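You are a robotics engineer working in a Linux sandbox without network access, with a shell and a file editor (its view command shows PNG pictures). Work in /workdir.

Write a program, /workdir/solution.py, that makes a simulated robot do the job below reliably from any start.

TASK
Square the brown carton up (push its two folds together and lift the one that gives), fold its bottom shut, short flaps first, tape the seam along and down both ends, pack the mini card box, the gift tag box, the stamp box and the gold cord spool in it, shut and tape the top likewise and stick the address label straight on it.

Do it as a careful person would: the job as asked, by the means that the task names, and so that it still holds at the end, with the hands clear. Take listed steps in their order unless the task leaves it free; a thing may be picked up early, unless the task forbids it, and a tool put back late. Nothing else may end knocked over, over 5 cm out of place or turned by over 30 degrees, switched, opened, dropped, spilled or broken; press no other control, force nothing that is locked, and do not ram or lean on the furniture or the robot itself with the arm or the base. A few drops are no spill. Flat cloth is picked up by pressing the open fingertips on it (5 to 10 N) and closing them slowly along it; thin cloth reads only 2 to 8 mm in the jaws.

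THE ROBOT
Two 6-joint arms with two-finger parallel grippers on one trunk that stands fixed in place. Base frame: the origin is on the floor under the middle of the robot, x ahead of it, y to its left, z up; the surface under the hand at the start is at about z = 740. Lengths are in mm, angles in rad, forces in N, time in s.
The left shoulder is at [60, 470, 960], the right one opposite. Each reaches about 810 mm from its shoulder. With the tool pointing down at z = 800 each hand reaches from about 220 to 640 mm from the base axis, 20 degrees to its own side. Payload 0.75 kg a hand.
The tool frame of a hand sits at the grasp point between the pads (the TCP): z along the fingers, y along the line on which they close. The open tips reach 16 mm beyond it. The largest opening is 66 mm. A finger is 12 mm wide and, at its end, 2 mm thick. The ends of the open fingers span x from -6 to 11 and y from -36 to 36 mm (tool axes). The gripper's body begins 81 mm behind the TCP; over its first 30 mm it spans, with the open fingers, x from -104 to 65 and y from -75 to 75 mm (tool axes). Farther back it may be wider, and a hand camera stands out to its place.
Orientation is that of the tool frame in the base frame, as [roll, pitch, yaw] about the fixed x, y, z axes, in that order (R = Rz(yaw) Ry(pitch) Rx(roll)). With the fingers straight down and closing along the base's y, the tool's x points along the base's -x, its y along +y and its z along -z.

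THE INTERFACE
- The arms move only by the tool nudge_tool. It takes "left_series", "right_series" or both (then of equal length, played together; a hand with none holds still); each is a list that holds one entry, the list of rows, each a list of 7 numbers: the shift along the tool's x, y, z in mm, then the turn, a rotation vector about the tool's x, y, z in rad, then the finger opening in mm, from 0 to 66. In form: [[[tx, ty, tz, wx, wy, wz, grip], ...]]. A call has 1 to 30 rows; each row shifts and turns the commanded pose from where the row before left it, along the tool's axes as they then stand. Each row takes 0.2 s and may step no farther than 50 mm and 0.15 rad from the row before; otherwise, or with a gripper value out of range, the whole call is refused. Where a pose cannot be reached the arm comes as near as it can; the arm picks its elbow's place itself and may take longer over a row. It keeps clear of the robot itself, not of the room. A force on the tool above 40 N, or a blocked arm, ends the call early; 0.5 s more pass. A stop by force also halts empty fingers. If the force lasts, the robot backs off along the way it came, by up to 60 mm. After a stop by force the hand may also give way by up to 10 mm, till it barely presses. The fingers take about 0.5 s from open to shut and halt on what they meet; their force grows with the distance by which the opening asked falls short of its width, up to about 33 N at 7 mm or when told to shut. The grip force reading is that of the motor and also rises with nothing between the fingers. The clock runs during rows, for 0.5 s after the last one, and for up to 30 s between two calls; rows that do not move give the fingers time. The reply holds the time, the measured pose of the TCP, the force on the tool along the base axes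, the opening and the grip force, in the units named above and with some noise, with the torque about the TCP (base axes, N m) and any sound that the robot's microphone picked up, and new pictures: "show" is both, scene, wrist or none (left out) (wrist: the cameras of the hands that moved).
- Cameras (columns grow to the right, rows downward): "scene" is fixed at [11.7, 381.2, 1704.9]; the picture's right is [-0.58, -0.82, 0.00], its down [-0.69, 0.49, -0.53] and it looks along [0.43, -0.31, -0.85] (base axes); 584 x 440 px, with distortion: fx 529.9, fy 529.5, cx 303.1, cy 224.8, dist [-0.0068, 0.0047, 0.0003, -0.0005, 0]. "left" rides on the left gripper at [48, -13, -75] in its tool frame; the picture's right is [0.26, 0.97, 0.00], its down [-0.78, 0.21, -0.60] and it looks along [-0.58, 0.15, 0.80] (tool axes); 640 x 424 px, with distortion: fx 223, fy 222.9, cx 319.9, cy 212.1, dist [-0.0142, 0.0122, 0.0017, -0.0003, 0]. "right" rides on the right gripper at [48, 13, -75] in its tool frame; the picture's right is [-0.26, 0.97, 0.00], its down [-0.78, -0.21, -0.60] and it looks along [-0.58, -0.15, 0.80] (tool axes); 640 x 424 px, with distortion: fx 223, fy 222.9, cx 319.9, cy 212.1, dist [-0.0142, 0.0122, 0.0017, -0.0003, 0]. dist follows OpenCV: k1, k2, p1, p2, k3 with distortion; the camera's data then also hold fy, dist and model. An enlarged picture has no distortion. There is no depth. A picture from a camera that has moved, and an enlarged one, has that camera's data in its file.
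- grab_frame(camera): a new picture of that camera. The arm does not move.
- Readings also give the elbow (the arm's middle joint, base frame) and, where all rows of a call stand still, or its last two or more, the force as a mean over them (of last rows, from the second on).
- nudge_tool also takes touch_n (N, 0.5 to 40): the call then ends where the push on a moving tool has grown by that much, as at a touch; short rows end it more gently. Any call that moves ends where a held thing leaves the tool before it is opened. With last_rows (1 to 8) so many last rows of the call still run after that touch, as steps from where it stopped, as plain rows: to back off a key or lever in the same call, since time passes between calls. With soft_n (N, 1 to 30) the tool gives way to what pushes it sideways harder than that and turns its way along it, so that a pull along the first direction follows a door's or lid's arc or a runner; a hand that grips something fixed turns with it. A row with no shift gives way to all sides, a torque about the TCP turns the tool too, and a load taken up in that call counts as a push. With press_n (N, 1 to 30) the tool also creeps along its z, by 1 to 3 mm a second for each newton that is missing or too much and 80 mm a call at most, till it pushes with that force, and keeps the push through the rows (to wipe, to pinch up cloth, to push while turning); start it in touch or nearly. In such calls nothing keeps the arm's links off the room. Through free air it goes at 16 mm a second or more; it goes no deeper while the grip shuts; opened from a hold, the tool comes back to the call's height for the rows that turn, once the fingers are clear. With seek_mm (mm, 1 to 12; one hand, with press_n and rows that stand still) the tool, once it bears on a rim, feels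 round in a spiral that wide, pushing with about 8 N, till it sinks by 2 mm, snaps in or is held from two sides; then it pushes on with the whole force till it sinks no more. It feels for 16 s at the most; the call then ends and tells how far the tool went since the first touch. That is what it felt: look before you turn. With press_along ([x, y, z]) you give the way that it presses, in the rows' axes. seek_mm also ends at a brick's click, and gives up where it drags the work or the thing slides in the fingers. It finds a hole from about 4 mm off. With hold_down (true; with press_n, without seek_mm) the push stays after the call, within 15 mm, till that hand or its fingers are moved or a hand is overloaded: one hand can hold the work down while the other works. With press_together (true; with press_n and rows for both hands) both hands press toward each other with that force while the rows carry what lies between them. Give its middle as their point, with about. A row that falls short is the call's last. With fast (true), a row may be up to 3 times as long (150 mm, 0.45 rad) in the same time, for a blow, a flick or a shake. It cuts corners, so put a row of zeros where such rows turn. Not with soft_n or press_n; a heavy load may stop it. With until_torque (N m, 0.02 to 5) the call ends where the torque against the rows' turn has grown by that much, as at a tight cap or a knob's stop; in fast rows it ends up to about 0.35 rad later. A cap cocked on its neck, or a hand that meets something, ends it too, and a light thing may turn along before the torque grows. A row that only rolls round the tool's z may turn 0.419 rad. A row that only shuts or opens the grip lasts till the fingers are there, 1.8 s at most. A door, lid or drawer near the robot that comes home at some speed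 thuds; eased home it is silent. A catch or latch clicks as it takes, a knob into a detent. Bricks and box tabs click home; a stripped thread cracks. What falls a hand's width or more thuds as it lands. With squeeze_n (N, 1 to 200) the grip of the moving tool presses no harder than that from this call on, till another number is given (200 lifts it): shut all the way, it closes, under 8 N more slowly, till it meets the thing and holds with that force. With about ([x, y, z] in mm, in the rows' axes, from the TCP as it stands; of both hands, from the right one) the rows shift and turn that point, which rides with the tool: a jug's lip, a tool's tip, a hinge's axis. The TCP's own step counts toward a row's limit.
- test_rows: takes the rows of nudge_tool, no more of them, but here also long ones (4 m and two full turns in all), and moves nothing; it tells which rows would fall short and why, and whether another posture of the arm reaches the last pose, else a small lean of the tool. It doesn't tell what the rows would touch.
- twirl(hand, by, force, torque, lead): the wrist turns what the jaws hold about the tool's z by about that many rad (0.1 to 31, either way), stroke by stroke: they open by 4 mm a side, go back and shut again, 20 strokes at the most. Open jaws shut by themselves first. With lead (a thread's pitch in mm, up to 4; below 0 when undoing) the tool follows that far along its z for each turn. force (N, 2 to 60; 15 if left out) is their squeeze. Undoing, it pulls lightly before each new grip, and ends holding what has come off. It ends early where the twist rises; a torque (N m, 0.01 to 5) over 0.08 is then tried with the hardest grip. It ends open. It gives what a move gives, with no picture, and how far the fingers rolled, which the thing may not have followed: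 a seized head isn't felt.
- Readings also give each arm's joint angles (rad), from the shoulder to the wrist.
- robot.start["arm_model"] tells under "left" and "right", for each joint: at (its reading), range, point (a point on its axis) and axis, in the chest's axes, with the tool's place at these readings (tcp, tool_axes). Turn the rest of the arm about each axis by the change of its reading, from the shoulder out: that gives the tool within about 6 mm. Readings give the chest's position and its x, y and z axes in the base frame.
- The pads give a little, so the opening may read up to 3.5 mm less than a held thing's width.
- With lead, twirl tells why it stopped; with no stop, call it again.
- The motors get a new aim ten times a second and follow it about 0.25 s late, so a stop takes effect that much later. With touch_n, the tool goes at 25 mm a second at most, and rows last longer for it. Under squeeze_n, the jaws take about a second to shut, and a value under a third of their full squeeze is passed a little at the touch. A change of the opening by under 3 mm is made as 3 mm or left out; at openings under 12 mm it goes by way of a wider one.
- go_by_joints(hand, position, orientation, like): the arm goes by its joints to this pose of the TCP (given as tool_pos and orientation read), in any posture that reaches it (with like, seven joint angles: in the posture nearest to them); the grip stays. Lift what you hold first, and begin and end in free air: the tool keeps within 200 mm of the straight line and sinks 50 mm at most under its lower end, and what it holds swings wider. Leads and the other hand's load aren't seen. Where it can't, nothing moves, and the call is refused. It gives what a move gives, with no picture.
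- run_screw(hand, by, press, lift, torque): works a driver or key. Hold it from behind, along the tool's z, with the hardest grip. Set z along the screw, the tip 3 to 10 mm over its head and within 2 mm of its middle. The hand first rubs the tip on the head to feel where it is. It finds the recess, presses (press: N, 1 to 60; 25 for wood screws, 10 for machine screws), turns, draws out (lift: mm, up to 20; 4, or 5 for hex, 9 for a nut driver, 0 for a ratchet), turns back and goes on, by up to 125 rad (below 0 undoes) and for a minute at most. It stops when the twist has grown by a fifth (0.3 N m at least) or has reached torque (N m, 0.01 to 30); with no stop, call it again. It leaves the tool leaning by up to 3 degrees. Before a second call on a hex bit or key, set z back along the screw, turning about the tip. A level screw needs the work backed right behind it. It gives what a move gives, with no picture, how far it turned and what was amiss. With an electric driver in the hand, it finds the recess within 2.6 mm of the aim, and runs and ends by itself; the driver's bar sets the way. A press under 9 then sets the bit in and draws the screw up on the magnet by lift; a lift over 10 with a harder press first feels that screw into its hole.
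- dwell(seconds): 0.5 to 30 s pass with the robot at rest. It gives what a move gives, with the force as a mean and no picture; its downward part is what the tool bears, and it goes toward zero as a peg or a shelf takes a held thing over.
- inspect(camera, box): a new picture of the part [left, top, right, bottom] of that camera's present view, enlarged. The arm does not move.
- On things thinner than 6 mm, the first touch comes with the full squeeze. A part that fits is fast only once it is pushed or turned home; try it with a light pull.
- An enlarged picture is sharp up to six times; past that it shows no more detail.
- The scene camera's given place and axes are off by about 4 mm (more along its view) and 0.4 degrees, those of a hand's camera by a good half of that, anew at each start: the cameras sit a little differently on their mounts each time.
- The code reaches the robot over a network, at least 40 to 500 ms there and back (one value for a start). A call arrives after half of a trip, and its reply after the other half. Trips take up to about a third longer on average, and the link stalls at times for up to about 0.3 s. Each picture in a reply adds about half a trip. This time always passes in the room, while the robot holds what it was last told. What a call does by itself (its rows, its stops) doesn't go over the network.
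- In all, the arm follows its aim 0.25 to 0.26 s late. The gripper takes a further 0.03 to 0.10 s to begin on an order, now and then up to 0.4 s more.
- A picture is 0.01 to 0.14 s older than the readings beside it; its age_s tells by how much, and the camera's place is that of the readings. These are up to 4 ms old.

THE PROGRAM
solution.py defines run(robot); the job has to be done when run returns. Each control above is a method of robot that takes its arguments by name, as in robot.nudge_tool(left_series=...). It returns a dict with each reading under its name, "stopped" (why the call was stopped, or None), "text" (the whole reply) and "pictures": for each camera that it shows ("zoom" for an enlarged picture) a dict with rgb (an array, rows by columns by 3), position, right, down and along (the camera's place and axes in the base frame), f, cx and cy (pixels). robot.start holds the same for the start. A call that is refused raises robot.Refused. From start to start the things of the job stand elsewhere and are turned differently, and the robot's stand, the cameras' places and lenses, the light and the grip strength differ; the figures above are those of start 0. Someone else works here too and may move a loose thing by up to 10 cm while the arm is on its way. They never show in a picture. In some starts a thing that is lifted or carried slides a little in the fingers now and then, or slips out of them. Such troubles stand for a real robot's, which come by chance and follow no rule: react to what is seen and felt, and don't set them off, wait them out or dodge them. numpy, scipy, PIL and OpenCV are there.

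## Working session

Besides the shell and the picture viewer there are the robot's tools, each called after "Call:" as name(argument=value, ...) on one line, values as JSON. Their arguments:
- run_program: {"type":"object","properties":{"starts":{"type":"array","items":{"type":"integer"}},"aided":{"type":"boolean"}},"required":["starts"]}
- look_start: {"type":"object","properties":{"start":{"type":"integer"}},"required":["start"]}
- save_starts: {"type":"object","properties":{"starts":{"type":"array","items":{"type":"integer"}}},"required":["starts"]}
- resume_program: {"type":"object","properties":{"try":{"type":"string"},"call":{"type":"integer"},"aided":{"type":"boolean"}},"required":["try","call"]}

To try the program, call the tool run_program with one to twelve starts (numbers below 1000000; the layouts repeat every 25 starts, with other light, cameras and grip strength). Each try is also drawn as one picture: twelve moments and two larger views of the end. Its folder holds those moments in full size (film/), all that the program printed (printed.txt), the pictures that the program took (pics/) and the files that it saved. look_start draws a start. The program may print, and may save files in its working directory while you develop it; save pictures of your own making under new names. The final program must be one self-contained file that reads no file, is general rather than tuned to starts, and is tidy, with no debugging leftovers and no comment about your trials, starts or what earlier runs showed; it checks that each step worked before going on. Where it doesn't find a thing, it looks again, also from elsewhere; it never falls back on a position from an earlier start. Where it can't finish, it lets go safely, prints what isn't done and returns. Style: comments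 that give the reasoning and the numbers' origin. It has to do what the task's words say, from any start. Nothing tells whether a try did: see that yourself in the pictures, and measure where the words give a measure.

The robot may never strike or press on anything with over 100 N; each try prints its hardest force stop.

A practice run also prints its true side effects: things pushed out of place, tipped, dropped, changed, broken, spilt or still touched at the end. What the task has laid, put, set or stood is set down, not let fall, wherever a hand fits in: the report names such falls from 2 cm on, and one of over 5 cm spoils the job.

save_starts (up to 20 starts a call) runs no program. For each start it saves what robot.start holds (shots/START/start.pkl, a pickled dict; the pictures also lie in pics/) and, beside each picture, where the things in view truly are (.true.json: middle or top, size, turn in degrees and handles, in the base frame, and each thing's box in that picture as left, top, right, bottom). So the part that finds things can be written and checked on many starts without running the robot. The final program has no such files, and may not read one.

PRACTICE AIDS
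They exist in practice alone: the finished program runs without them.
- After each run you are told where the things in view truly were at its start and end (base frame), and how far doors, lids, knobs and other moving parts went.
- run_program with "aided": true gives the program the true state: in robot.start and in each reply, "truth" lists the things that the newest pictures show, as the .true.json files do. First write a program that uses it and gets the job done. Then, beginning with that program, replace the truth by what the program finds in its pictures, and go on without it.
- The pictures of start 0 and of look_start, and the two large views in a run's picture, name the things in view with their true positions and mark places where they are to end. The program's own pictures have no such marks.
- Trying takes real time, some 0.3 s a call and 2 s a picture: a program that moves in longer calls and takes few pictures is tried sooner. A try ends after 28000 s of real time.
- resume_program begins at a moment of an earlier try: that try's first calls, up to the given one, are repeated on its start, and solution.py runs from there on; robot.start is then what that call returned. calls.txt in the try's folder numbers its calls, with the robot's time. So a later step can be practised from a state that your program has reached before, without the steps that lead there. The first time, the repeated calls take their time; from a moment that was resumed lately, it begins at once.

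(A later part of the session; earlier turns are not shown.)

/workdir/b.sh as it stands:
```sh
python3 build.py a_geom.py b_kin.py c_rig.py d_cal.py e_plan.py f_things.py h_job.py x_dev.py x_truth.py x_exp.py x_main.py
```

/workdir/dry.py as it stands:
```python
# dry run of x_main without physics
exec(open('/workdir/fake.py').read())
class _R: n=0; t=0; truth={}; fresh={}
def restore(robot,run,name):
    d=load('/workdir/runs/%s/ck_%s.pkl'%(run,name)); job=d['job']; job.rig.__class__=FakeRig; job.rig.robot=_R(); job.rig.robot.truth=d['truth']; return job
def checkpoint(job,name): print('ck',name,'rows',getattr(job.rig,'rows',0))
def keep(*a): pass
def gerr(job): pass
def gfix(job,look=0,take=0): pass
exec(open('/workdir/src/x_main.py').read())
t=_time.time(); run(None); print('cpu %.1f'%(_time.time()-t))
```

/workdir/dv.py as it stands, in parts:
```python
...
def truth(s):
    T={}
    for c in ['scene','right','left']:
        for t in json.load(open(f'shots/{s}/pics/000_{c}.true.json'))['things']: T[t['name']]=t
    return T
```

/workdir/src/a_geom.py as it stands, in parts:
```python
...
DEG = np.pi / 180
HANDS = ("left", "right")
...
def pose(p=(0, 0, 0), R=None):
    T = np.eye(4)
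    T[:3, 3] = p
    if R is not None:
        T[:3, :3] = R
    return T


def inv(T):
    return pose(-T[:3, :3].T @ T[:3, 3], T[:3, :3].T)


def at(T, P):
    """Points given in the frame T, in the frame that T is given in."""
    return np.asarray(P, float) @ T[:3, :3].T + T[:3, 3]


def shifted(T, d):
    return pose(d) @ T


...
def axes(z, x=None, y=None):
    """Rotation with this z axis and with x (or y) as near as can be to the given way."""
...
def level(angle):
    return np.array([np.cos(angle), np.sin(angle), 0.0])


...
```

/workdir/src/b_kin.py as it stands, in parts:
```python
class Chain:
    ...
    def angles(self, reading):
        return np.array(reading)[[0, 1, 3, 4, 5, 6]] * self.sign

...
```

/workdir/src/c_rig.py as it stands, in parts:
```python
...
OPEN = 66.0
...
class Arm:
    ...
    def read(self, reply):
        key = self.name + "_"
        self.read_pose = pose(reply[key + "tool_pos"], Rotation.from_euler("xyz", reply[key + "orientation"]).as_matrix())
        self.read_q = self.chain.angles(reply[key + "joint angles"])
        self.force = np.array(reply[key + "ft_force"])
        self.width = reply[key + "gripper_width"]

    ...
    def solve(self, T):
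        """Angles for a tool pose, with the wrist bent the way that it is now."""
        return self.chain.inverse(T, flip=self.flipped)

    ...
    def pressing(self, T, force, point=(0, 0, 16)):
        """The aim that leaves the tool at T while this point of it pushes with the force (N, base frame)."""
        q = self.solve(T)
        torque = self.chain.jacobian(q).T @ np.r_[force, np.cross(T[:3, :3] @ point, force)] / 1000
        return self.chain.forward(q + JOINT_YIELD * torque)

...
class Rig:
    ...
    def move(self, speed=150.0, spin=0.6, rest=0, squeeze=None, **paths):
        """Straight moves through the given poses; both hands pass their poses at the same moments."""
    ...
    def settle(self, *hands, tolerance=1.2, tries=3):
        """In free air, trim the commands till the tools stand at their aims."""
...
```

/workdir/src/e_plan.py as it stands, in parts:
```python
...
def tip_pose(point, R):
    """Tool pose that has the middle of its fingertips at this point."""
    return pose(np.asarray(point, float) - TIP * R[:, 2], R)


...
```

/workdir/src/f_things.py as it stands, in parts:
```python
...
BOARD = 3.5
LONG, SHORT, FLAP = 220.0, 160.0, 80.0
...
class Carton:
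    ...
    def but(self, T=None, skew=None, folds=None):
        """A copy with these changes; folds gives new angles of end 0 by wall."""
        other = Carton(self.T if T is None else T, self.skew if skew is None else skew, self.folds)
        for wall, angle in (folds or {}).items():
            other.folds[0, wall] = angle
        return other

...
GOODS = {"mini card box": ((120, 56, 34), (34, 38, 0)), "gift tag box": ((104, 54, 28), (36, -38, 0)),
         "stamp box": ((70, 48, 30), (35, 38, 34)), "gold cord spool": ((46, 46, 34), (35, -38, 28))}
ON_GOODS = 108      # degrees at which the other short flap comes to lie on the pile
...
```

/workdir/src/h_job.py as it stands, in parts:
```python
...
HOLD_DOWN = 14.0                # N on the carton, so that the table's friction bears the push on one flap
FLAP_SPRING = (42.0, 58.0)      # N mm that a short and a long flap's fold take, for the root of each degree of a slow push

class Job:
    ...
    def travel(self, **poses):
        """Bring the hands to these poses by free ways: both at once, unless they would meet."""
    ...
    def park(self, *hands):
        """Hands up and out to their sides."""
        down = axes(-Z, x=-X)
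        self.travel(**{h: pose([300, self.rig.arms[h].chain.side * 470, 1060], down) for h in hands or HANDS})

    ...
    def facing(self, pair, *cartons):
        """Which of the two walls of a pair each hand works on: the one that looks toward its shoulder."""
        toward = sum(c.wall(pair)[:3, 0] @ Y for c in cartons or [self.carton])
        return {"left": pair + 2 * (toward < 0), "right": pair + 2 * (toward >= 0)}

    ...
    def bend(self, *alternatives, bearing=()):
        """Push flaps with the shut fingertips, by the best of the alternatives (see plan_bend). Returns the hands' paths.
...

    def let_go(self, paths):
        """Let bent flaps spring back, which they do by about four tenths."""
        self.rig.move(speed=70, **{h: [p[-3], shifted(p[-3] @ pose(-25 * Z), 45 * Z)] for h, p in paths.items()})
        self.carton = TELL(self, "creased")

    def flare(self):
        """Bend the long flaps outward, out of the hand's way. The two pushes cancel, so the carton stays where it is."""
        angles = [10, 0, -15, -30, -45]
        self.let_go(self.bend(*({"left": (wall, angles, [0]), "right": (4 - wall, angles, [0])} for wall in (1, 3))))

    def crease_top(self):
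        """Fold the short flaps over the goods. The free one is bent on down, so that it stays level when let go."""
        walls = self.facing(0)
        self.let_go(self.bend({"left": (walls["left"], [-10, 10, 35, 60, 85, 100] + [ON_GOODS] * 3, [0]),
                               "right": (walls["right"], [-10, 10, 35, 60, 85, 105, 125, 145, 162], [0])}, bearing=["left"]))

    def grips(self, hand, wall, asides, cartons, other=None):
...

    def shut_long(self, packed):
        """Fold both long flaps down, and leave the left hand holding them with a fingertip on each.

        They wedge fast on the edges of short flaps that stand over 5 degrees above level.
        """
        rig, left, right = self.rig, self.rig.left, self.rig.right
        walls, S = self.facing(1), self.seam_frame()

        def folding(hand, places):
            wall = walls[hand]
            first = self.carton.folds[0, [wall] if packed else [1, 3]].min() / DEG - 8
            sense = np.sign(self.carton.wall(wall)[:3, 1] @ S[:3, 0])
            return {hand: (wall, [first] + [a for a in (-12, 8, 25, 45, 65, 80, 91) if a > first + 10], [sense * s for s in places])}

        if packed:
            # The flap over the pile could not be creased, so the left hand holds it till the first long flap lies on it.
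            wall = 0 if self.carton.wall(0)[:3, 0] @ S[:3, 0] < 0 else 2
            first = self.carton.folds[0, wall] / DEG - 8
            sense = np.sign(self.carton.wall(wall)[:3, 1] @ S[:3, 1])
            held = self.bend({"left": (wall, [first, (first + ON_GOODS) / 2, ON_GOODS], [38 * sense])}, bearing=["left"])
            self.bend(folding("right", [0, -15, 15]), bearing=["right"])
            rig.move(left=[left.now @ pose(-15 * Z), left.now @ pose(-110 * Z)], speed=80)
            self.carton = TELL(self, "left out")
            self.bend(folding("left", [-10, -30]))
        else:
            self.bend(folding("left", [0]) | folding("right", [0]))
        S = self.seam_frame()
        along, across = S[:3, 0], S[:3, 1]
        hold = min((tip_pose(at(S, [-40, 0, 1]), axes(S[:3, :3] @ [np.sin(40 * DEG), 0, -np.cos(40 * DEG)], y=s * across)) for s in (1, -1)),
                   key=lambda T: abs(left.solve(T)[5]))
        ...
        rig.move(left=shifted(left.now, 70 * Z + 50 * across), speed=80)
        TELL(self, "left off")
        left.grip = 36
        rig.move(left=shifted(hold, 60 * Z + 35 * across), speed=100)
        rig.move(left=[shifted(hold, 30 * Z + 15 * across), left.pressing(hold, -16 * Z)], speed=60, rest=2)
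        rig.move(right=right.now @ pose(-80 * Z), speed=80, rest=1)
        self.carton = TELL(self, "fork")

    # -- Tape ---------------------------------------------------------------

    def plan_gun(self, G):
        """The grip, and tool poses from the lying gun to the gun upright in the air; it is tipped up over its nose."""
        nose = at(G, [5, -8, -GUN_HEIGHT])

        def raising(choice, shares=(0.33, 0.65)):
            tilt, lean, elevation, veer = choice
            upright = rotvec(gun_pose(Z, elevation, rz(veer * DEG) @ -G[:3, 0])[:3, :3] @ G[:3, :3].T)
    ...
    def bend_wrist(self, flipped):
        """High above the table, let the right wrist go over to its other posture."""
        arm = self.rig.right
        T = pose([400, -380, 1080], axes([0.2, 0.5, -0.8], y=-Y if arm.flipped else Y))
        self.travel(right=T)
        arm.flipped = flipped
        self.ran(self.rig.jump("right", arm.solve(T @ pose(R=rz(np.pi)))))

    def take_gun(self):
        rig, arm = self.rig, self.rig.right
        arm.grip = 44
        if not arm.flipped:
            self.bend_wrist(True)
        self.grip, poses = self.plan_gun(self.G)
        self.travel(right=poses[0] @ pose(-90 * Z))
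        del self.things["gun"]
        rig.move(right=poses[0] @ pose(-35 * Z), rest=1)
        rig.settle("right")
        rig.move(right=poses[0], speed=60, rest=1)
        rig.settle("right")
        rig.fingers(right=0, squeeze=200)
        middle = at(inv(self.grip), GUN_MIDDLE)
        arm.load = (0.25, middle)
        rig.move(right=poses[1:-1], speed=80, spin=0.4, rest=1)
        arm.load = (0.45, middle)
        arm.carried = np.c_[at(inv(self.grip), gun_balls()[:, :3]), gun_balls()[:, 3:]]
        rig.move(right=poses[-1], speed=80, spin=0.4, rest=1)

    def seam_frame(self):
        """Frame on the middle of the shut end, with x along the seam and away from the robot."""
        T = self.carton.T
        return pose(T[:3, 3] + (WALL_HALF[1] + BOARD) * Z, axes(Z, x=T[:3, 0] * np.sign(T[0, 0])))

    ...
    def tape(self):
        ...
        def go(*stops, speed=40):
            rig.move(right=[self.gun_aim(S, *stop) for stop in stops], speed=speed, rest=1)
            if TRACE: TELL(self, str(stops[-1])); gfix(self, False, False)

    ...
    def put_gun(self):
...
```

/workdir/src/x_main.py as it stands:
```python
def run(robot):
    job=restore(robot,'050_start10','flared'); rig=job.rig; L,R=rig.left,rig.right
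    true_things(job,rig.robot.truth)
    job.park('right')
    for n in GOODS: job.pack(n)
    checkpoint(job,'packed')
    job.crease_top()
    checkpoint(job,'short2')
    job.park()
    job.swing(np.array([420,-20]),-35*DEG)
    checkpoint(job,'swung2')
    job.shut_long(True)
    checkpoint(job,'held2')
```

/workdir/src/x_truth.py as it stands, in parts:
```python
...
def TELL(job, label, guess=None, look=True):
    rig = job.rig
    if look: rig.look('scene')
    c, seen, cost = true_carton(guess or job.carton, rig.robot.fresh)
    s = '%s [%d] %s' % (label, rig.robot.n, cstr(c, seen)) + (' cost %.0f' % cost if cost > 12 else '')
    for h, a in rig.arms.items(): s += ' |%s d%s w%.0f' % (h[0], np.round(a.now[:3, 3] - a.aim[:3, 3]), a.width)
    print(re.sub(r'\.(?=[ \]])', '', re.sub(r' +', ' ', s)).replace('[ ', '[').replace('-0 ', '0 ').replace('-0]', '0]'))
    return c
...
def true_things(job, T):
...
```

```bash
cd /workdir; python3 - <<'E'
p='src/h_job.py'; s=open(p).read()
a=s.index("            held = self.bend({\"left\": (wall, [first"); b=s.index("            rig.move(left=[left.now @ pose(-15 * Z), left.now @ pose(-110")
s=s[:a]+'''            long_wall, angles, places = folding("right", [0, -15, 15])["right"]
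            self.bend({"left": (wall, [first, (first + ON_GOODS) / 2] + [ON_GOODS] * len(angles), [38 * sense]),
                       "right": (long_wall, angles[:1] * 2 + angles, places)}, bearing=HANDS)
'''+s[b:]
s=s.replace('''        self.carton = TELL(self, "creased")

    def flare''','''        folds = {wall: SPRING_BACK * self.carton.folds[0, wall] for wall in walls}
        self.carton = TELL(self, "creased", self.carton.but(folds=folds))

    def flare''')
s=s.replace("def let_go(self, paths):","def let_go(self, paths, walls):").replace("for wall in (1, 3))))\n","for wall in (1, 3))), (1, 3))\n").replace('bearing=["left"]))\n','bearing=["left"]), (0, 2))\n')
s=s.replace("FLAP_SPRING = (42.0, 58.0)","SPRING_BACK = 0.585             # a flap that is let go keeps this share of the angle at which it was held\nFLAP_SPRING = (42.0, 58.0)")
open(p,'w').write(s)
E
sh b.sh; time python3 dry.py 2>&1 | cut -c1-220 | tail -12
```

```text
ck packed rows 490
   bend 2.50 (left,(z[-0.14 -0.48 -0.87] y[ 0.91  0.27 -0.3 ],0,64,0)) (right,(z[ 0.19  0.5  -0.84] y[0.59 0.63 0.51],50,64,0))
ck short2 rows 592
   grip left 1 1.72 (20,-40,1)
   grip left 3 2.77 (-40,30,-1)
   grip right 1 12.00 None
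   grip right 3 0.61 (0,0,1)
ck swung2 rows 691
   bend 1.71 (right,(z[ 0.22  0.74 -0.64] y[-0.87  0.44  0.22],0,64,0.00)) (left,(z[ 0.41 -0.2  -0.89] y[0.86 0.42 0.3 ],0,64,-38.00))
   bend 0.21 (left,(z[-0.39 -0.69 -0.61] y[ 0.02  0.66 -0.75],0,64,10.00))
ck held2 rows 954
cpu 8.3
real	0m9.183s
user	0m8.831s
sys	0m0.245s
```

Call:
resume_program(try="050_start10", call=312, aided=true)

```text
start 10: the program ran to its end; ended at 798 s after 161 calls; force stops 0; side effects: swap back top is still touched; swap front top is still touched; picture: runs/052_start10/film.png
truly, at the start (base frame, mm): brown carton middle [498.0, 40.0, 742.0], turned -90.0 degrees; mini card box middle [588.0, 295.0, 761.0], turned -88.0 degrees; brown carton inside top [453.0, 40.0, 823.0], turned -90.0 degrees; gift tag box middle [498.0, 290.0, 758.0], turned -93.0 degrees; stamp box middle [410.0, 338.0, 759.0], turned -86.0 degrees; gold cord spool middle [410.0, 243.0, 761.0], turned 90.0 degrees; address label middle [447.0, -495.0, 815.0], turned -90.0 degrees; goods tray middle [498.0, 295.0, 745.0], turned -90.0 degrees; brown carton back bottom flap middle [407.0, -120.0, 751.0], turned to 0.0 degrees (shut 90.0, open 0.0); brown carton right bottom flap middle [411.0, -150.0, 745.0], turned to -0.0 degrees (shut 90.0, open 0.0); brown carton front bottom flap middle [407.0, 40.0, 742.0], turned to 0.0 degrees (shut 90.0, open 0.0); brown carton left bottom flap middle [411.0, 70.0, 748.0], turned to 0.0 degrees (shut 90.0, open 0.0); brown carton back wall middle [498.0, -120.0, 751.0], turned to 178.0 degrees (shut 90.0, open 0.0); brown carton right wall middle [498.0, -150.0, 745.0], turned to 2.0 degrees (shut 90.0, open 0.0); brown carton left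 wall middle [498.0, 70.0, 748.0], turned to 2.0 degrees (shut 90.0, open 0.0); brown carton back top flap middle [589.0, -120.0, 751.0], turned to 0.0 degrees (shut 90.0, open 0.0)
truly, at the end (base frame, mm): brown carton middle [476.0, -56.0, 811.0], turned -60.0 degrees; mini card box middle [423.0, -47.0, 776.0], turned -61.0 degrees; gift tag box middle [356.0, -87.0, 775.0], turned 119.0 degrees; stamp box middle [417.0, -44.0, 808.0], turned -61.0 degrees; gold cord spool middle [355.0, -85.0, 806.0], turned -4.0 degrees; address label middle [447.0, -495.0, 815.0], turned -90.0 degrees; brown carton back top flap middle [362.0, -103.0, 861.0], turned to 90.3 degrees (shut 90.0, open 0.0); brown carton left top flap middle [363.0, -26.0, 845.0], turned to 90.0 degrees (shut 90.0, open 0.0); brown carton back wall middle [331.0, -132.0, 812.0], turned to 87.9 degrees (shut 90.0, open 0.0); brown carton left wall middle [348.0, 1.0, 791.0], turned to 92.1 degrees (shut 90.0, open 0.0); brown carton front top flap middle [436.0, -67.0, 863.0], turned to 87.7 degrees (shut 90.0, open 0.0); brown carton right top flap middle [437.0, -148.0, 864.0], turned to 99.9 degrees (shut 90.0, open 0.0); brown carton back bottom flap middle [370.0, -120.0, 762.0], turned to 90.0 degrees (shut 90.0, open 0.0); brown carton left bottom flap middle [371.0, -42.0, 752.0], turned to 89.7 degrees (shut 90.0, open 0.0); brown carton right wall middle [458.0, -189.0, 833.0], turned to 92.1 degrees (shut 90.0, open 0.0); brown carton right bottom flap middle [443.0, -162.0, 779.0], turned to 89.7 degrees (shut 90.0, open 0.0)
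truly, parts that move: brown carton back bottom flap turns from 90 (shut) to 0 (open) degrees: 0 at the start, 0 to 90.2 on the way, 90 at the end; brown carton right bottom flap turns from 90 (shut) to 0 (open) degrees: -0 at the start, -0 to 89.9 on the way, 89.7 at the end; brown carton front bottom flap turns from 90 (shut) to 0 (open) degrees: 0 at the start, 0 to 90.2 on the way, 90 at the end; brown carton left bottom flap turns from 90 (shut) to 0 (open) degrees: 0 at the start, 0 to 89.9 on the way, 89.7 at the end; brown carton back wall turns from 90 (shut) to 0 (open) degrees: 178 at the start, 87.8 to 178 on the way, 87.9 at the end; brown carton right wall turns from 90 (shut) to 0 (open) degrees: 2 at the start, 2 to 92.2 on the way, 92.1 at the end; brown carton left wall turns from 90 (shut) to 0 (open) degrees: 2 at the start, 2 to 92.2 on the way, 92.1 at the end; brown carton back top flap turns from 90 (shut) to 0 (open) degrees: 0 at the start, -44.6 to 90.8 on the way, 90.3 at the end
 |r d[-2 -2 0] w0
a-31 [430] K[420 -21 792] hd -36 up[0 0 57] skew 88 F0[100,-21,110,-23] F1[?,90,90,90] |l d[11 -8 29] w0 |r d[-2 -2 0] w0
a-12 [432] K[420 -21 792] hd -36 up[0 0 57] skew 88 F0[100,-21,110,-11] F1[?,90,90,90] |l d[11 -9 29] w0 |r d[-1 0 -2] w0
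a8 [434] K[420 -21 792] hd -36 up[0 0 57] skew 88 F0[100,-21,110,8] F1[?,90,90,90] |l d[11 -9 29] w0 |r d[0 0 1] w0
a25 [436] K[420 -21 792] hd -36 up[0 0 57] skew 88 F0[100,-21,110,22] F1[?,90,90,90] |l d[11 -9 29] w0 |r d[0 -2 1] w0
a45 [438] K[423 -19 792] hd -35 up[0 0 57] skew 88 F0[100,-21,110,40] F1[?,90,90,90] |l d[14 -7 29] w0 |r d[3 0 8] w0
a65 [440] K[425 -17 792] hd -33 up[0 0 57] skew 88 F0[100,-21,110,61] F1[?,90,90,90] |l d[18 -4 28] w0 |r d[6 3 14] w0
a80 [442] K[425 -17 792] hd -33 up[0 0 57] skew 88 F0[100,-21,110,82] F1[?,90,90,90] |l d[18 -4 28] w0 |r d[5 4 13] w0
a91 [444] K[425 -17 792] hd -33 up[0 0 57] skew 88 F0[100,-21,110,91] F1[?,90,90,90] |l d[18 -4 28] w0 |r d[9 9 29] w0
held [446] K[425 -17 792] hd -33 up[0 0 57] skew 88 F0[100,-21,110,91] F1[?,90,90,90] |l d[18 -4 28] w0 |r d[9 9 29] w0
left out [448] K[425 -17 792] hd -33 up[0 0 57] skew 88 F0[100,-21,90,90] F1[?,90,90,90] |l d[-1 0 0] w0 |r d[9 9 29] w0
   bend 0.19 (left,(z[-0.37 -0.7  -0.61] y[-0.93  0.27  0.25],0,64,10.00))
a-12 [452] K[425 -17 792] hd -33 up[0 0 57] skew 88 F0[100,-6,90,90] F1[?,90,90,90] |l d[8 9 -4] w0 |r d[9 9 29] w0
a8 [454] K[425 -17 792] hd -33 up[0 0 57] skew 88 F0[100,18,90,90] F1[?,90,90,90] |l d[8 8 2] w0 |r d[9 9 29] w0
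a25 [456] K[425 -17 792] hd -33 up[0 0 57] skew 88 F0[100,29,90,90] F1[?,90,90,90] |l d[15 12 5] w0 |r d[9 9 29] w0
a45 [458] K[425 -17 792] hd -33 up[0 0 57] skew 88 F0[100,46,90,90] F1[?,90,90,90] |l d[15 9 11] w0 |r d[9 9 29] w0
a65 [460] K[425 -17 792] hd -33 up[0 0 57] skew 88 F0[100,69,90,90] F1[?,90,90,90] |l d[9 2 12] w0 |r d[9 9 29] w0
a80 [462] K[425 -17 792] hd -33 up[0 0 57] skew 88 F0[100,88,90,90] F1[?,90,90,90] |l d[3 -1 9] w0 |r d[9 9 29] w0
a91 [464] K[425 -17 792] hd -33 up[0 0 57] skew 88 F0[100,90,90,90] F1[?,90,90,90] |l d[0 -6 19] w0 |r d[9 9 29] w0
held [466] K[425 -17 792] hd -33 up[0 0 57] skew 88 F0[100,90,90,90] F1[?,90,90,90] |l d[0 -6 19] w0 |r d[9 9 29] w0
left off [469] K[451 -29 792] hd -32 up[0 0 57] skew 88 F0[100,53,90,90] F1[90,90,90,90] |l d[0 0 0] w0 |r d[-7 27 32] w0
fork [473] K[403 -94 812] hd -60 up[11 -1 56] skew 88 F0[100,88,90,90] F1[?,?,90,90] |l d[-11 -30 37] w37 |r d[-6 -1 -21] w0
== checkpoint held2 at call 473, t=798.1
```

```bash
cd /workdir; head -50 runs/052_start10/printed.txt | cut -c1-170; ls runs/052_start10/pics | tail -12
```

```text
   pack mini card box 1.06 (180,-14,0,14)
    gripped ([587.0, 295.0, 761.0], 'in carton', array([-247.,  190.,  -32.]), -89.0, 0, [744.0, 778.0]) d [-2. -0. -3.] w 55.6
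    above ([424.0, 88.0, 965.0], 'in carton', array([-37.,  32., 173.]), -92.0, 15, [942.0, 989.0]) d [1. 0. 0.] w 55.6
    down ([423.0, 88.0, 774.0], 'in carton', array([-37.,  30., -18.]), -92.0, 14, [750.0, 797.0]) d [-1.  1. -1.] w 55.6
    left ([425.0, 88.0, 764.0], 'in carton', array([-37.,  32., -28.]), -91.0, 0, [747.0, 781.0]) d [-1. -1. -3.] w 66.0
packed [335] K[392 52 792] hd -91 up[0 0 57] skew 88 F0[0,-21,0,-23] F1[?,90,90,90] |l d[-1 -1 -3] w66 |r d[0 -1 3] w0
   pack gift tag box 1.99 (0,0,8,14)
       #6 short 3 ball[-15 -46 -50] at[329 65 840] strain 0.0[-50 51 65 -5 80 44]
    gripped ([498.0, 290.0, 758.0], 'in carton', array([-240.,  101.,  -35.]), -93.0, 0, [744.0, 772.0]) d [-0.  1. -0.] w 53.2
    above ([355.0, 89.0, 959.0], 'in carton', array([-36., -37., 167.]), 89.0, 13, [939.0, 979.0]) d [-0.  1.  0.] w 53.2
    down ([355.0, 88.0, 770.0], 'in carton', array([-35., -38., -22.]), 88.0, 13, [749.0, 790.0]) d [-0.  0.  1.] w 53.2
    left ([353.0, 89.0, 761.0], 'in carton', array([-36., -40., -31.]), 87.0, 0, [747.0, 775.0]) d [-1. -2.  0.] w 66.0
packed [352] K[389 52 792] hd -92 up[0 0 57] skew 88 F0[0,-21,0,-23] F1[?,?,90,90] |l d[-1 -2 0] w66 |r d[0 -1 3] w0
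   pack stamp box 0.94 (180,0,8,14)
    gripped ([412.0, 338.0, 759.0], 'in carton', array([-286.,   14.,  -34.]), -86.0, 0, [744.0, 774.0]) d [ 1. -0.  0.] w 47.2
    above ([423.0, 86.0, 958.0], 'in carton', array([-35.,  32., 166.]), -92.0, 14, [938.0, 979.0]) d [ 1. -1. -1.] w 47.2
    down ([423.0, 88.0, 804.0], 'in carton', array([-37.,  32.,  12.]), -92.0, 14, [783.0, 824.0]) d [0. 2. 0.] w 47.2
    left ([427.0, 88.0, 796.0], 'in carton', array([-37.,  36.,   4.]), -93.0, 0, [781.0, 811.0]) d [ 2. -1. -1.] w 62.4
packed [374] K[389 52 792] hd -92 up[0 0 57] skew 88 F0[0,-21,0,-23] F1[?,90,90,90] |l d[2 -1 -1] w62 |r d[0 -1 3] w0
   pack gold cord spool 1.17 (120,0,8,14)
       #6 short 1 ball[ -98 9 -132] at[395 -31 928] strain 0.0[-50 48 64 -5 84 44]
    gripped ([410.0, 243.0, 761.0], 'in carton', array([-191.,   15.,  -32.]), 90.0, 0, [744.0, 778.0]) d [-2. -2. -2.] w 44.8
    above ([355.0, 87.0, 966.0], 'in carton', array([-34., -36., 174.]), -32.0, 13, [942.0, 989.0]) d [1. 1. 3.] w 44.8
    down ([357.0, 86.0, 801.0], 'in carton', array([-33., -33.,   9.]), -32.0, 14, [777.0, 824.0]) d [ 2.  0. -0.] w 44.8
    left ([352.0, 86.0, 792.0], 'in carton', array([-32., -38.,  -0.]), -36.0, 0, [775.0, 809.0]) d [-0.  0. -3.] w 59.6
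packed [394] K[389 52 792] hd -92 up[0 0 57] skew 88 F0[0,-21,0,-23] F1[?,?,90,90] |l d[0 0 -3] w60 |r d[0 -1 3] w0
== checkpoint packed at call 394, t=676.9
   bend 2.46 (left,(z[-0.15 -0.48 -0.87] y[ 0.92  0.26 -0.3 ],0,64,0)) (right,(z[ 0.2   0.5  -0.84] y[0.59 0.62 0.51],50,64,0))
a10 [398] K[389 52 792] hd -92 up[0 0 57] skew 88 F0[10,-21,9,-23] F1[90,?,90,?] |l d[4 4 1] w0 |r d[4 -6 1] w0
a35 [400] K[389 52 792] hd -92 up[0 0 57] skew 88 F0[35,-21,32,-23] F1[90,?,90,?] |l d[8 8 0] w0 |r d[8 -6 3] w0
a60 [402] K[389 52 792] hd -92 up[0 0 57] skew 88 F0[60,-21,55,-23] F1[90,?,90,?] |l d[9 5 5] w0 |r d[8 -3 7] w0
a85 [404] K[389 52 792] hd -92 up[0 0 57] skew 88 F0[86,-21,85,-23] F1[90,?,90,?] |l d[6 0 7] w0 |r d[4 1 9] w0
a105 [406] K[389 52 792] hd -92 up[0 0 57] skew 88 F0[108,?,106,?] F1[90,90,90,90] |l d[4 -2 6] w0 |r d[0 4 9] w0
a125 [408] K[389 53 792] hd -92 up[0 0 57] skew 88 F0[130,?,110,?] F1[90,90,90,90] |l d[3 -14 23] w0 |r d[-3 6 8] w0
a145 [410] K[389 52 792] hd -92 up[0 0 57] skew 88 F0[150,?,110,?] F1[90,90,90,90] |l d[3 -14 23] w0 |r d[-4 7 8] w0
a162 [412] K[389 52 792] hd -92 up[0 0 57] skew 88 F0[168,?,110,?] F1[90,90,90,90] |l d[3 -14 23] w0 |r d[-4 8 6] w0
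held [414] K[389 52 792] hd -92 up[0 0 57] skew 88 F0[168,?,110,?] F1[90,90,90,90] |l d[3 -14 23] w0 |r d[-4 8 6] w0
creased [416] K[387 57 792] hd -92 up[0 0 57] skew 88 F0[100,-21,65,-23] F1[90,?,90,?] |l d[1 -1 1] w0 |r d[0 -1 -1] w0
== checkpoint short2 at call 416, t=705.6
   grip left 1 1.73 (20,-40,1)
   grip left 3 2.86 (-40,30,-1)
   grip right 1 12.00 None
   grip right 3 0.67 (0,-10,1)
swung [424] K[421 -21 792] hd -36 up[0 0 57] skew 88 F0[100,-21,65,-23] F1[?,?,90,90] |l d[0 1 1] w0 |r d[0 -1 0] w36
== checkpoint swung2 at call 424, t=725.9
   bend 1.76 (right,(z[ 0.69  0.53 -0.5 ] y[0.46 0.22 0.86],0,64,0.00)) (left,(z[ 0.4 -0.2 -0.9] y[-0.31  0.89 -0.34],0,64,-38.00))
a-31 [428] K[420 -21 792] hd -36 up[0 0 57] skew 88 F0[100,-21,80,-23] F1[?,90,90,90] |l d[1 0 4] w0 |r d[-2 -2 0] w0
a-31 [430] K[420 -21 792] hd -36 up[0 0 57] skew 88 F0[100,-21,110,-23] F1[?,90,90,90] |l d[11 -8 29] w0 |r d[-2 -2 0] w0
a-12 [432] K[420 -21 792] hd -36 up[0 0 57] skew 88 F0[100,-21,110,-11] F1[?,90,90,90] |l d[11 -9 29] w0 |r d[-1 0 -2] w0
a8 [434] K[420 -21 792] hd -36 up[0 0 57] skew 88 F0[100,-21,110,8] F1[?,90,90,90] |l d[11 -9 29] w0 |r d[0 0 1] w0
517_scene.json
517_scene.png
519_scene.json
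519_scene.png
521_scene.json
521_scene.png
523_scene.json
523_scene.png
526_scene.json
526_scene.png
530_scene.json
530_scene.png
```

View /workdir/runs/052_start10/film.png

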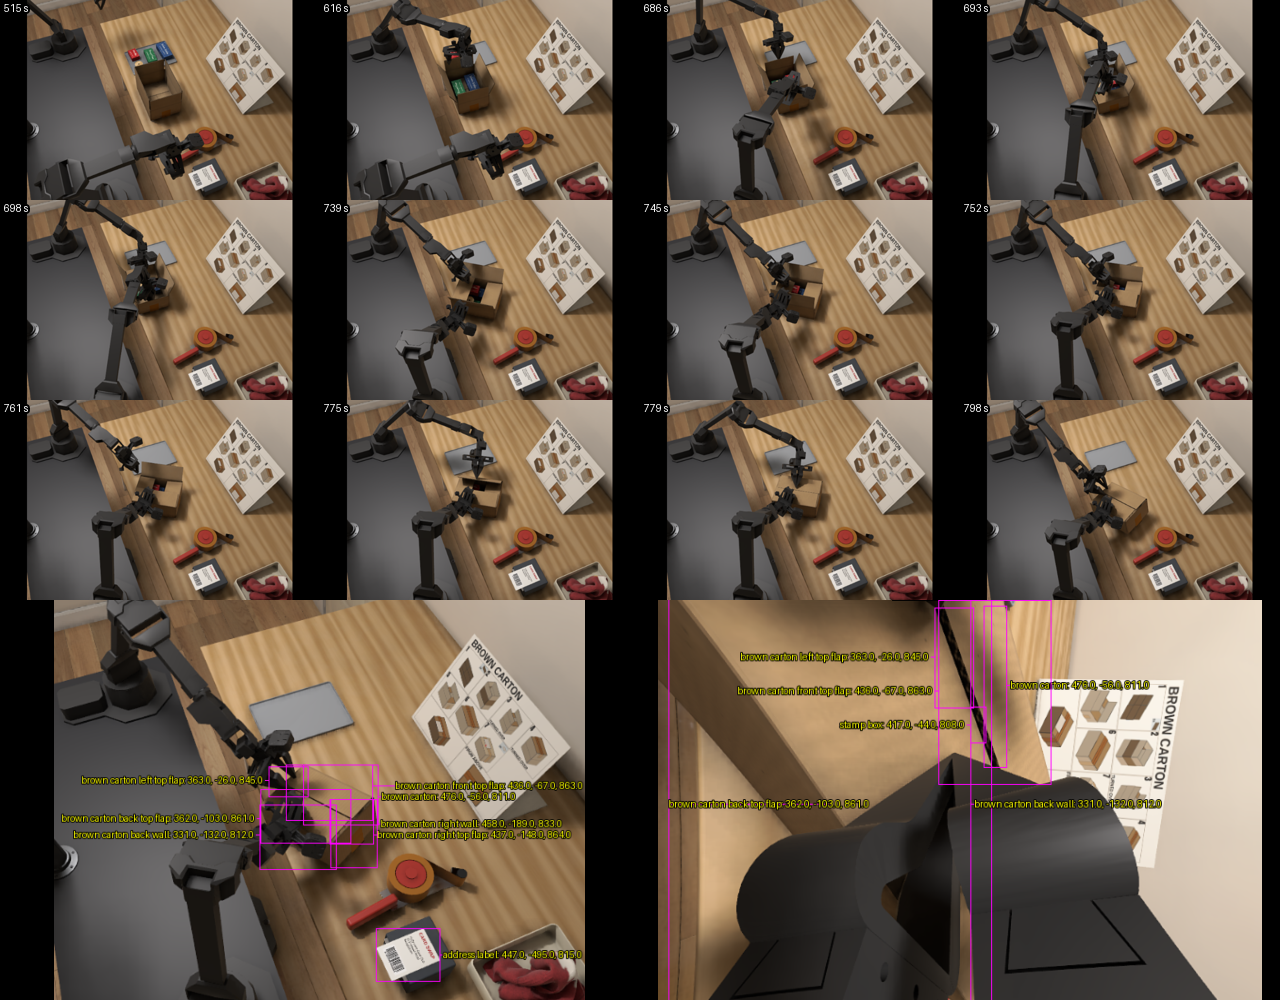

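```bash
cd /workdir; python3 - <<'E'
p='src/h_job.py'; s=open(p).read()
a=s.index("    def shut_long(self, packed):"); b=s.index("    # -- Tape ---")
s=s[:a]+'''    def crease_long(self, packed):
        """Fold both long flaps down and let them go. They wedge fast on short flaps that stand 5 degrees above level."""
        rig, walls, S = self.rig, self.facing(1), self.seam_frame()

        def folding(hand, places):
            wall = walls[hand]
            first = self.carton.folds[0, [wall] if packed else [1, 3]].min() / DEG - 8
            sense = np.sign(self.carton.wall(wall)[:3, 1] @ S[:3, 0])
            return wall, [first] + [a for a in (-12, 8, 25, 45, 65, 80, 91) if a > first + 10], [sense * s for s in places]

        if packed:
            # The flap over the pile could not be creased, so the left hand holds it till the first long flap lies on it.
            wall = 0 if self.carton.wall(0)[:3, 0] @ S[:3, 0] < 0 else 2
            first = self.carton.folds[0, wall] / DEG - 8
            sense = np.sign(self.carton.wall(wall)[:3, 1] @ S[:3, 1])
            long_wall, angles, places = folding("right", [0, -15, 15])
            paths = self.bend({"left": (wall, [first, (first + ON_GOODS) / 2] + [ON_GOODS] * len(angles), [38 * sense]),
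                               "right": (long_wall, angles[:1] * 2 + angles, places)}, bearing=HANDS)
            rig.move(left=[rig.left.now @ pose(-15 * Z), rig.left.now @ pose(-110 * Z)], speed=80)
            self.carton = TELL(self, "left out")
            paths |= self.bend({"left": folding("left", [0, -20, 20])})
        else:
            paths = self.bend({h: folding(h, [0]) for h in HANDS})
        self.let_go(paths, (1, 3))

    def hold_shut(self):
        """Press both creased long flaps down with the left hand, a fingertip on each, clear of where the tape begins."""
        rig, left, S = self.rig, self.rig.left, self.seam_frame()
        R = min((axes(S[:3, :3] @ [np.sin(40 * DEG), 0, -np.cos(40 * DEG)], y=s * S[:3, 1]) for s in (1, -1)),
                key=lambda R: abs(left.solve(pose(S[:3, 3], R))[5]))
        rest = self.carton.folds[0, [1, 3]].min() / DEG
        reach = 60.0    # from the folds; the jaws close as these spots near each other, so that the pads need not slide
        for angle in (rest - 12, rest + 8, (rest + 98) / 2, 90):
            T = tip_pose(at(S, [-40, 0, reach * np.cos(angle * DEG)]), R)
            left.grip = min(OPEN, SHORT + BOARD - 2 * reach * np.sin(angle * DEG))
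            if angle < rest:
                self.travel(left=shifted(T, 40 * Z))
                rig.move(left=T, speed=80, rest=1)
                rig.settle("left")
            else:
                rig.move(left=left.pressing(T, -2 * FLAP_SPRING[1] * (angle - rest) ** 0.5 / reach * Z - 5 * (angle == 90) * Z), speed=40, rest=1)
            TELL(self, "fork %d" % angle)
        self.carton = TELL(self, "fork", self.carton.but(folds={1: np.pi / 2, 3: np.pi / 2}))

'''+s[b:]
open(p,'w').write(s)
E
cat > src/x_main.py <<'E'
def run(robot):
    job=restore(robot,'052_start10','swung2'); rig=job.rig; L,R=rig.left,rig.right
    true_things(job,{k:v for k,v in rig.robot.truth.items() if k not in GOODS})
    job.crease_long(True)
    checkpoint(job,'long2')
    job.park()
    job.hold_shut()
    checkpoint(job,'held2')
    job.take_gun()
    job.tape()
    checkpoint(job,'taped2')
    job.put_gun()
    job.bend_wrist(False)
    job.park()
    checkpoint(job,'gun2')
E
sh b.sh; time python3 dry.py 2>&1 | cut -c1-220 | tail -12
```

```text
ck held2 rows 330
  jump [ -3. -11. 105.  33.  76. -12.] [  -3.  -11.  105. -147.  -76.  -12.]
   pick take up the tape gun right 2.92 (0,9,45,-15)
ck hover rows 445
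   pick hold the carton left 0.43 z[-0.29 -0.68 -0.67] y[-0.56  0.69 -0.46]
ck taped2 rows 679
   pick take up the tape gun right 5.61 (0,7,45,-15)
       #0 short 7 ball[80 12 15] at[ 553 -359 754] strain 1.1[ 12 33 102 -170 -45 -3]
       #3 short -105 ball[146 19 -10] at[ 624 -408 895] strain 0.6[-14 34 90 -94 -96 11]
  jump [  -3.  -11.  105. -147.  -76.  -12.] [ -3. -11. 105.  33.  76. -12.]
ck gun2 rows 796
cpu 4.9
real	0m5.455s
user	0m5.468s
sys	0m0.085s
```

```bash
cd /workdir; python3 - <<'E'
p='src/h_job.py'; s=open(p).read()
s=s.replace("        self.grip, poses = self.plan_gun(self.G)\n","        self.grip, poses = self.plan_gun(self.G)\n        self.gun_way = [T @ inv(self.grip) for T in poses]\n")
s=s.replace("        grip, poses = self.plan_gun(self.G)\n        poses = [T @ inv(grip) @ self.grip for T in poses]\n","        poses = [G @ self.grip for G in self.gun_way]\n")
open(p,'w').write(s)
E
sh b.sh
```

```text
(no output)
```

Call:
resume_program(try="052_start10", call=424, aided=true)

```text
start 10: the program ran to its end; ended at 927 s after 115 calls; force stops 0; side effects: none; picture: runs/053_start10/film.png
truly, at the start (base frame, mm): brown carton middle [498.0, 40.0, 742.0], turned -90.0 degrees; mini card box middle [588.0, 295.0, 761.0], turned -88.0 degrees; brown carton inside top [453.0, 40.0, 823.0], turned -90.0 degrees; gift tag box middle [498.0, 290.0, 758.0], turned -93.0 degrees; stamp box middle [410.0, 338.0, 759.0], turned -86.0 degrees; gold cord spool middle [410.0, 243.0, 761.0], turned 90.0 degrees; address label middle [447.0, -495.0, 815.0], turned -90.0 degrees; goods tray middle [498.0, 295.0, 745.0], turned -90.0 degrees; brown carton back bottom flap middle [407.0, -120.0, 751.0], turned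 to 0.0 degrees (shut 90.0, open 0.0); brown carton right bottom flap middle [411.0, -150.0, 745.0], turned to -0.0 degrees (shut 90.0, open 0.0); brown carton front bottom flap middle [407.0, 40.0, 742.0], turned to 0.0 degrees (shut 90.0, open 0.0); brown carton left bottom flap middle [411.0, 70.0, 748.0], turned to 0.0 degrees (shut 90.0, open 0.0); brown carton back wall middle [498.0, -120.0, 751.0], turned to 178.0 degrees (shut 90.0, open 0.0); brown carton right wall middle [498.0, -150.0, 745.0], turned to 2.0 degrees (shut 90.0, open 0.0); brown carton left wall middle [498.0, 70.0, 748.0], turned to 2.0 degrees (shut 90.0, open 0.0); brown carton back top flap middle [589.0, -120.0, 751.0], turned to 0.0 degrees (shut 90.0, open 0.0)
truly, at the end (base frame, mm): address label middle [447.0, -495.0, 815.0], turned -90.0 degrees; label feeder middle [473.0, -495.0, 777.0], turned -90.0 degrees; red tape gun middle [521.0, -335.0, 769.0], turned 5.0 degrees; goods tray middle [498.0, 295.0, 745.0], turned -90.0 degrees
truly, parts that move: brown carton back bottom flap turns from 90 (shut) to 0 (open) degrees: 0 at the start, 0 to 90.2 on the way, 90 at the end; brown carton right bottom flap turns from 90 (shut) to 0 (open) degrees: -0 at the start, -0 to 89.9 on the way, 89.7 at the end; brown carton front bottom flap turns from 90 (shut) to 0 (open) degrees: 0 at the start, 0 to 90.2 on the way, 90 at the end; brown carton left bottom flap turns from 90 (shut) to 0 (open) degrees: 0 at the start, 0 to 89.9 on the way, 89.7 at the end; brown carton back wall turns from 90 (shut) to 0 (open) degrees: 178 at the start, 87.8 to 178 on the way, 87.8 at the end; brown carton right wall turns from 90 (shut) to 0 (open) degrees: 2 at the start, 2 to 92.2 on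 the way, 92.2 at the end; brown carton left wall turns from 90 (shut) to 0 (open) degrees: 2 at the start, 2 to 92.2 on the way, 92.2 at the end; brown carton back top flap turns from 90 (shut) to 0 (open) degrees: 0 at the start, -23.4 to 90.8 on the way, 90.3 at the end
) [513] K[419 -22 792] hd -33 up[0 0 57] skew 88 F0[100,90,90,90] F1[90,90,90,90] |l d[4 -14 36] w43 |r d[2 0 -3] w22
      gun t861 [10. -6.  2.] swivel -4.0 pry 3.0 roller [106.   3.  64.] axis [ -0. -57.  -0.] elev 99 F [12.7  4.5 -7. ]
   [call 514] heard: rip, rip, rip
(20, 12, 95, 0, -7) [515] K[419 -22 792] hd -32 up[0 0 57] skew 88 F0[100,90,90,90] F1[90,90,90,90] |l d[5 -14 36] w43 |r d[3 -4 22] w22
      gun t866 [12. -5.  1.] swivel -3.0 pry 0.7 roller [23. -2. 62.] axis [ -0. -57.   0.] elev 96 F [6.9 3.1 1.1]
   pick hold the carton left 0.25 z[-0.24 -0.7  -0.68] y[-0.61  0.65 -0.45]
   [call 518] heard: rip, rip, rip, rip
(-108, 12, 50, 0, -7) [519] K[418 -21 792] hd -33 up[0 0 57] skew 88 F0[100,90,90,90] F1[90,90,90,90] |l d[4 -6 28] w0 |r d[2 -1 21] w22
      gun t879 [11. -3. -3.] swivel -1.7 pry 3.0 roller [-97.  -2.  66.] axis [ -1. -57.   1.] elev 49 F [ 0.  -8.8  3. ]
(-138, -38, 30) [521] K[418 -21 792] hd -33 up[0 0 57] skew 88 F0[100,90,90,90] F1[90,90,90,90] |l d[4 -6 28] w0 |r d[1 0 9] w22
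      gun t884 [11. -3. -4.] swivel -1.1 pry 2.2 roller [-130.    0.   25.] axis [ -2. -57.   0.] elev 30 F [-0.3  1.8  0. ]
   [call 522] heard: rip
(-125, -38, 30, 5) [523] K[418 -21 792] hd -33 up[0 0 57] skew 88 F0[100,90,90,90] F1[90,90,90,90] |l d[4 -6 28] w0 |r d[-27 7 8] w25
      gun t886 [11. -4. -4.] swivel -0.9 pry -10.9 roller [-123.   -2.   21.] axis [ -2. -57.  -0.] elev 30 F [-4.9 -1.9  0. ]
   [call 524] heard: rip
(-125, -52, 30, 5) [525] K[418 -21 792] hd -33 up[0 0 57] skew 88 F0[100,90,90,90] F1[90,90,90,90] |l d[4 -6 28] w0 |r d[-27 8 10] w25
      gun t888 [11. -5. -4.] swivel -1.0 pry -10.6 roller [-122.    0.   10.] axis [ -2. -57.  -0.] elev 30 F [-5.7 -4.   0.6]
   [call 526] heard: snap, rip, snap, rip, snap
(-128, -52, 60, 5) [527] K[418 -21 792] hd -33 up[0 0 57] skew 88 F0[100,90,90,90] F1[90,90,90,90] |l d[4 -6 28] w0 |r d[-29 12 6] w26
      gun t892 [12. -7. -2.] swivel -0.6 pry -14.9 roller [-126.   -1.    4.] axis [ -1. -57.   1.] elev 58 F [-3.9 13.  -8.6]
(-170, 60, 60) [529] K[418 -21 792] hd -33 up[0 0 57] skew 88 F0[100,90,90,90] F1[90,90,90,90] |l d[4 -6 28] w0 |r d[0 -2 1] w24
      gun t898 [15. -7. -3.] swivel -1.6 pry -7.0 roller [-190.   -1.   99.] axis [ -1. -57.   1.] elev 68 F [ -0.3   0.2 -10.2]
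taped [531] K[418 -21 792] hd -33 up[0 0 57] skew 88 F0[100,90,90,90] F1[90,90,90,90] |l d[-2 1 -3] w0 |r d[0 -2 1] w24
== checkpoint taped2 at call 531, t=900.6
== checkpoint gun2 at call 539, t=926.9
```

```bash
cd /workdir; sed -n 22,62p runs/053_start10/printed.txt | cut -c1-170; ls runs/053_start10/pics | tail -8; ls runs/053_start10/film
```

```text
creased [468] K[418 -21 792] hd -33 up[0 0 57] skew 88 F0[100,52,89,53] F1[90,90,90,90] |l d[-1 -1 0] w0 |r d[2 0 1] w0
== checkpoint long2 at call 468, t=788.5
fork 40 [476] K[418 -21 792] hd -33 up[0 0 57] skew 88 F0[100,52,89,53] F1[90,90,90,90] |l d[0 -1 -1] w66 |r d[-1 -1 2] w0
fork 60 [478] K[418 -21 792] hd -33 up[0 0 57] skew 88 F0[100,67,89,66] F1[90,90,90,90] |l d[0 -4 6] w59 |r d[-1 -1 2] w0
fork 75 [480] K[418 -21 792] hd -33 up[0 0 57] skew 88 F0[100,83,90,84] F1[90,90,90,90] |l d[1 -6 12] w47 |r d[-1 -1 2] w0
fork 90 [482] K[418 -21 792] hd -33 up[0 0 57] skew 88 F0[100,90,90,90] F1[90,90,90,90] |l d[4 -14 36] w43 |r d[-1 -1 2] w0
fork [483] K[418 -21 792] hd -33 up[0 0 57] skew 88 F0[100,90,90,90] F1[90,90,90,90] |l d[4 -14 36] w43 |r d[-1 -1 2] w0
== checkpoint held2 at call 483, t=813.9
   pick take up the tape gun right 2.92 (0,9,45,-15)
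      gun t849 [ 4. -5.  2.] swivel -3.2 pry 1.8 roller [145.   9.  74.] axis [ -1. -57.  -3.] elev 100 F [-0.3 -0.2 -0.5]
      gun t851 [ 5. -6.  2.] swivel -3.5 pry 1.7 roller [143.   0.  77.] axis [ -0. -57.  -0.] elev 102 F [ 2.3  2.7 -8.7]
== checkpoint hover at call 505, t=851.0
   [call 508] heard: rip
(125, -45, 108, -5.5) [509] K[419 -22 792] hd -33 up[0 0 57] skew 88 F0[100,90,90,90] F1[90,90,90,90] |l d[4 -14 36] w43 |r d[21 -26 1] w25
      gun t856 [ 9. -4.  2.] swivel -3.5 pry 15.2 roller [130.   0.   4.] axis [ -0. -57.  -0.] elev 108 F [ 2.5 -4.5 -2.5]
   [call 510] heard: rip
(125, -8, 108, -5.5) [511] K[419 -22 792] hd -33 up[0 0 57] skew 88 F0[100,90,90,90] F1[90,90,90,90] |l d[4 -14 36] w43 |r d[18 -26 -5] w25
      gun t858 [ 9. -5.  2.] swivel -4.2 pry 16.1 roller [129.   0.  35.] axis [ -0. -57.  -0.] elev 108 F [  4.5  -5.  -11.8]
(102, 19, 100) [513] K[419 -22 792] hd -33 up[0 0 57] skew 88 F0[100,90,90,90] F1[90,90,90,90] |l d[4 -14 36] w43 |r d[2 0 -3] w22
      gun t861 [10. -6.  2.] swivel -4.0 pry 3.0 roller [106.   3.  64.] axis [ -0. -57.  -0.] elev 99 F [12.7  4.5 -7. ]
   [call 514] heard: rip, rip, rip
(20, 12, 95, 0, -7) [515] K[419 -22 792] hd -32 up[0 0 57] skew 88 F0[100,90,90,90] F1[90,90,90,90] |l d[5 -14 36] w43 |r d[3 -4 22] w22
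      gun t866 [12. -5.  1.] swivel -3.0 pry 0.7 roller [23. -2. 62.] axis [ -0. -57.   0.] elev 96 F [6.9 3.1 1.1]
   pick hold the carton left 0.25 z[-0.24 -0.7  -0.68] y[-0.61  0.65 -0.45]
   [call 518] heard: rip, rip, rip, rip
(-108, 12, 50, 0, -7) [519] K[418 -21 792] hd -33 up[0 0 57] skew 88 F0[100,90,90,90] F1[90,90,90,90] |l d[4 -6 28] w0 |r d[2 -1 21] w22
      gun t879 [11. -3. -3.] swivel -1.7 pry 3.0 roller [-97.  -2.  66.] axis [ -1. -57.   1.] elev 49 F [ 0.  -8.8  3. ]
(-138, -38, 30) [521] K[418 -21 792] hd -33 up[0 0 57] skew 88 F0[100,90,90,90] F1[90,90,90,90] |l d[4 -6 28] w0 |r d[1 0 9] w22
      gun t884 [11. -3. -4.] swivel -1.1 pry 2.2 roller [-130.    0.   25.] axis [ -2. -57.   0.] elev 30 F [-0.3  1.8  0. ]
   [call 522] heard: rip
(-125, -38, 30, 5) [523] K[418 -21 792] hd -33 up[0 0 57] skew 88 F0[100,90,90,90] F1[90,90,90,90] |l d[4 -6 28] w0 |r d[-27 7 8] w25
      gun t886 [11. -4. -4.] swivel -0.9 pry -10.9 roller [-123.   -2.   21.] axis [ -2. -57.  -0.] elev 30 F [-4.9 -1.9  0. ]
   [call 524] heard: rip
(-125, -52, 30, 5) [525] K[418 -21 792] hd -33 up[0 0 57] skew 88 F0[100,90,90,90] F1[90,90,90,90] |l d[4 -6 28] w0 |r d[-27 8 10] w25
      gun t888 [11. -5. -4.] swivel -1.0 pry -10.6 roller [-122.    0.   10.] axis [ -2. -57.  -0.] elev 30 F [-5.7 -4.   0.6]
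   [call 526] heard: snap, rip, snap, rip, snap
(-128, -52, 60, 5) [527] K[418 -21 792] hd -33 up[0 0 57] skew 88 F0[100,90,90,90] F1[90,90,90,90] |l d[4 -6 28] w0 |r d[-29 12 6] w26
      gun t892 [12. -7. -2.] swivel -0.6 pry -14.9 roller [-126.   -1.    4.] axis [ -1. -57.   1.] elev 58 F [-3.9 13.  -8.6]
(-170, 60, 60) [529] K[418 -21 792] hd -33 up[0 0 57] skew 88 F0[100,90,90,90] F1[90,90,90,90] |l d[4 -6 28] w0 |r d[0 -2 1] w24
      gun t898 [15. -7. -3.] swivel -1.6 pry -7.0 roller [-190.   -1.   99.] axis [ -1. -57.   1.] elev 68 F [ -0.3   0.2 -10.2]
taped [531] K[418 -21 792] hd -33 up[0 0 57] skew 88 F0[100,90,90,90] F1[90,90,90,90] |l d[-2 1 -3] w0 |r d[0 -2 1] w24
588_scene.json
588_scene.png
590_scene.json
590_scene.png
592_scene.json
592_scene.png
594_scene.json
594_scene.png
00_549s.png
01_677s.png
02_741s.png
03_748s.png
04_759s.png
05_774s.png
06_786s.png
07_812s.png
08_851s.png
09_866s.png
10_888s.png
11_927s.png
```

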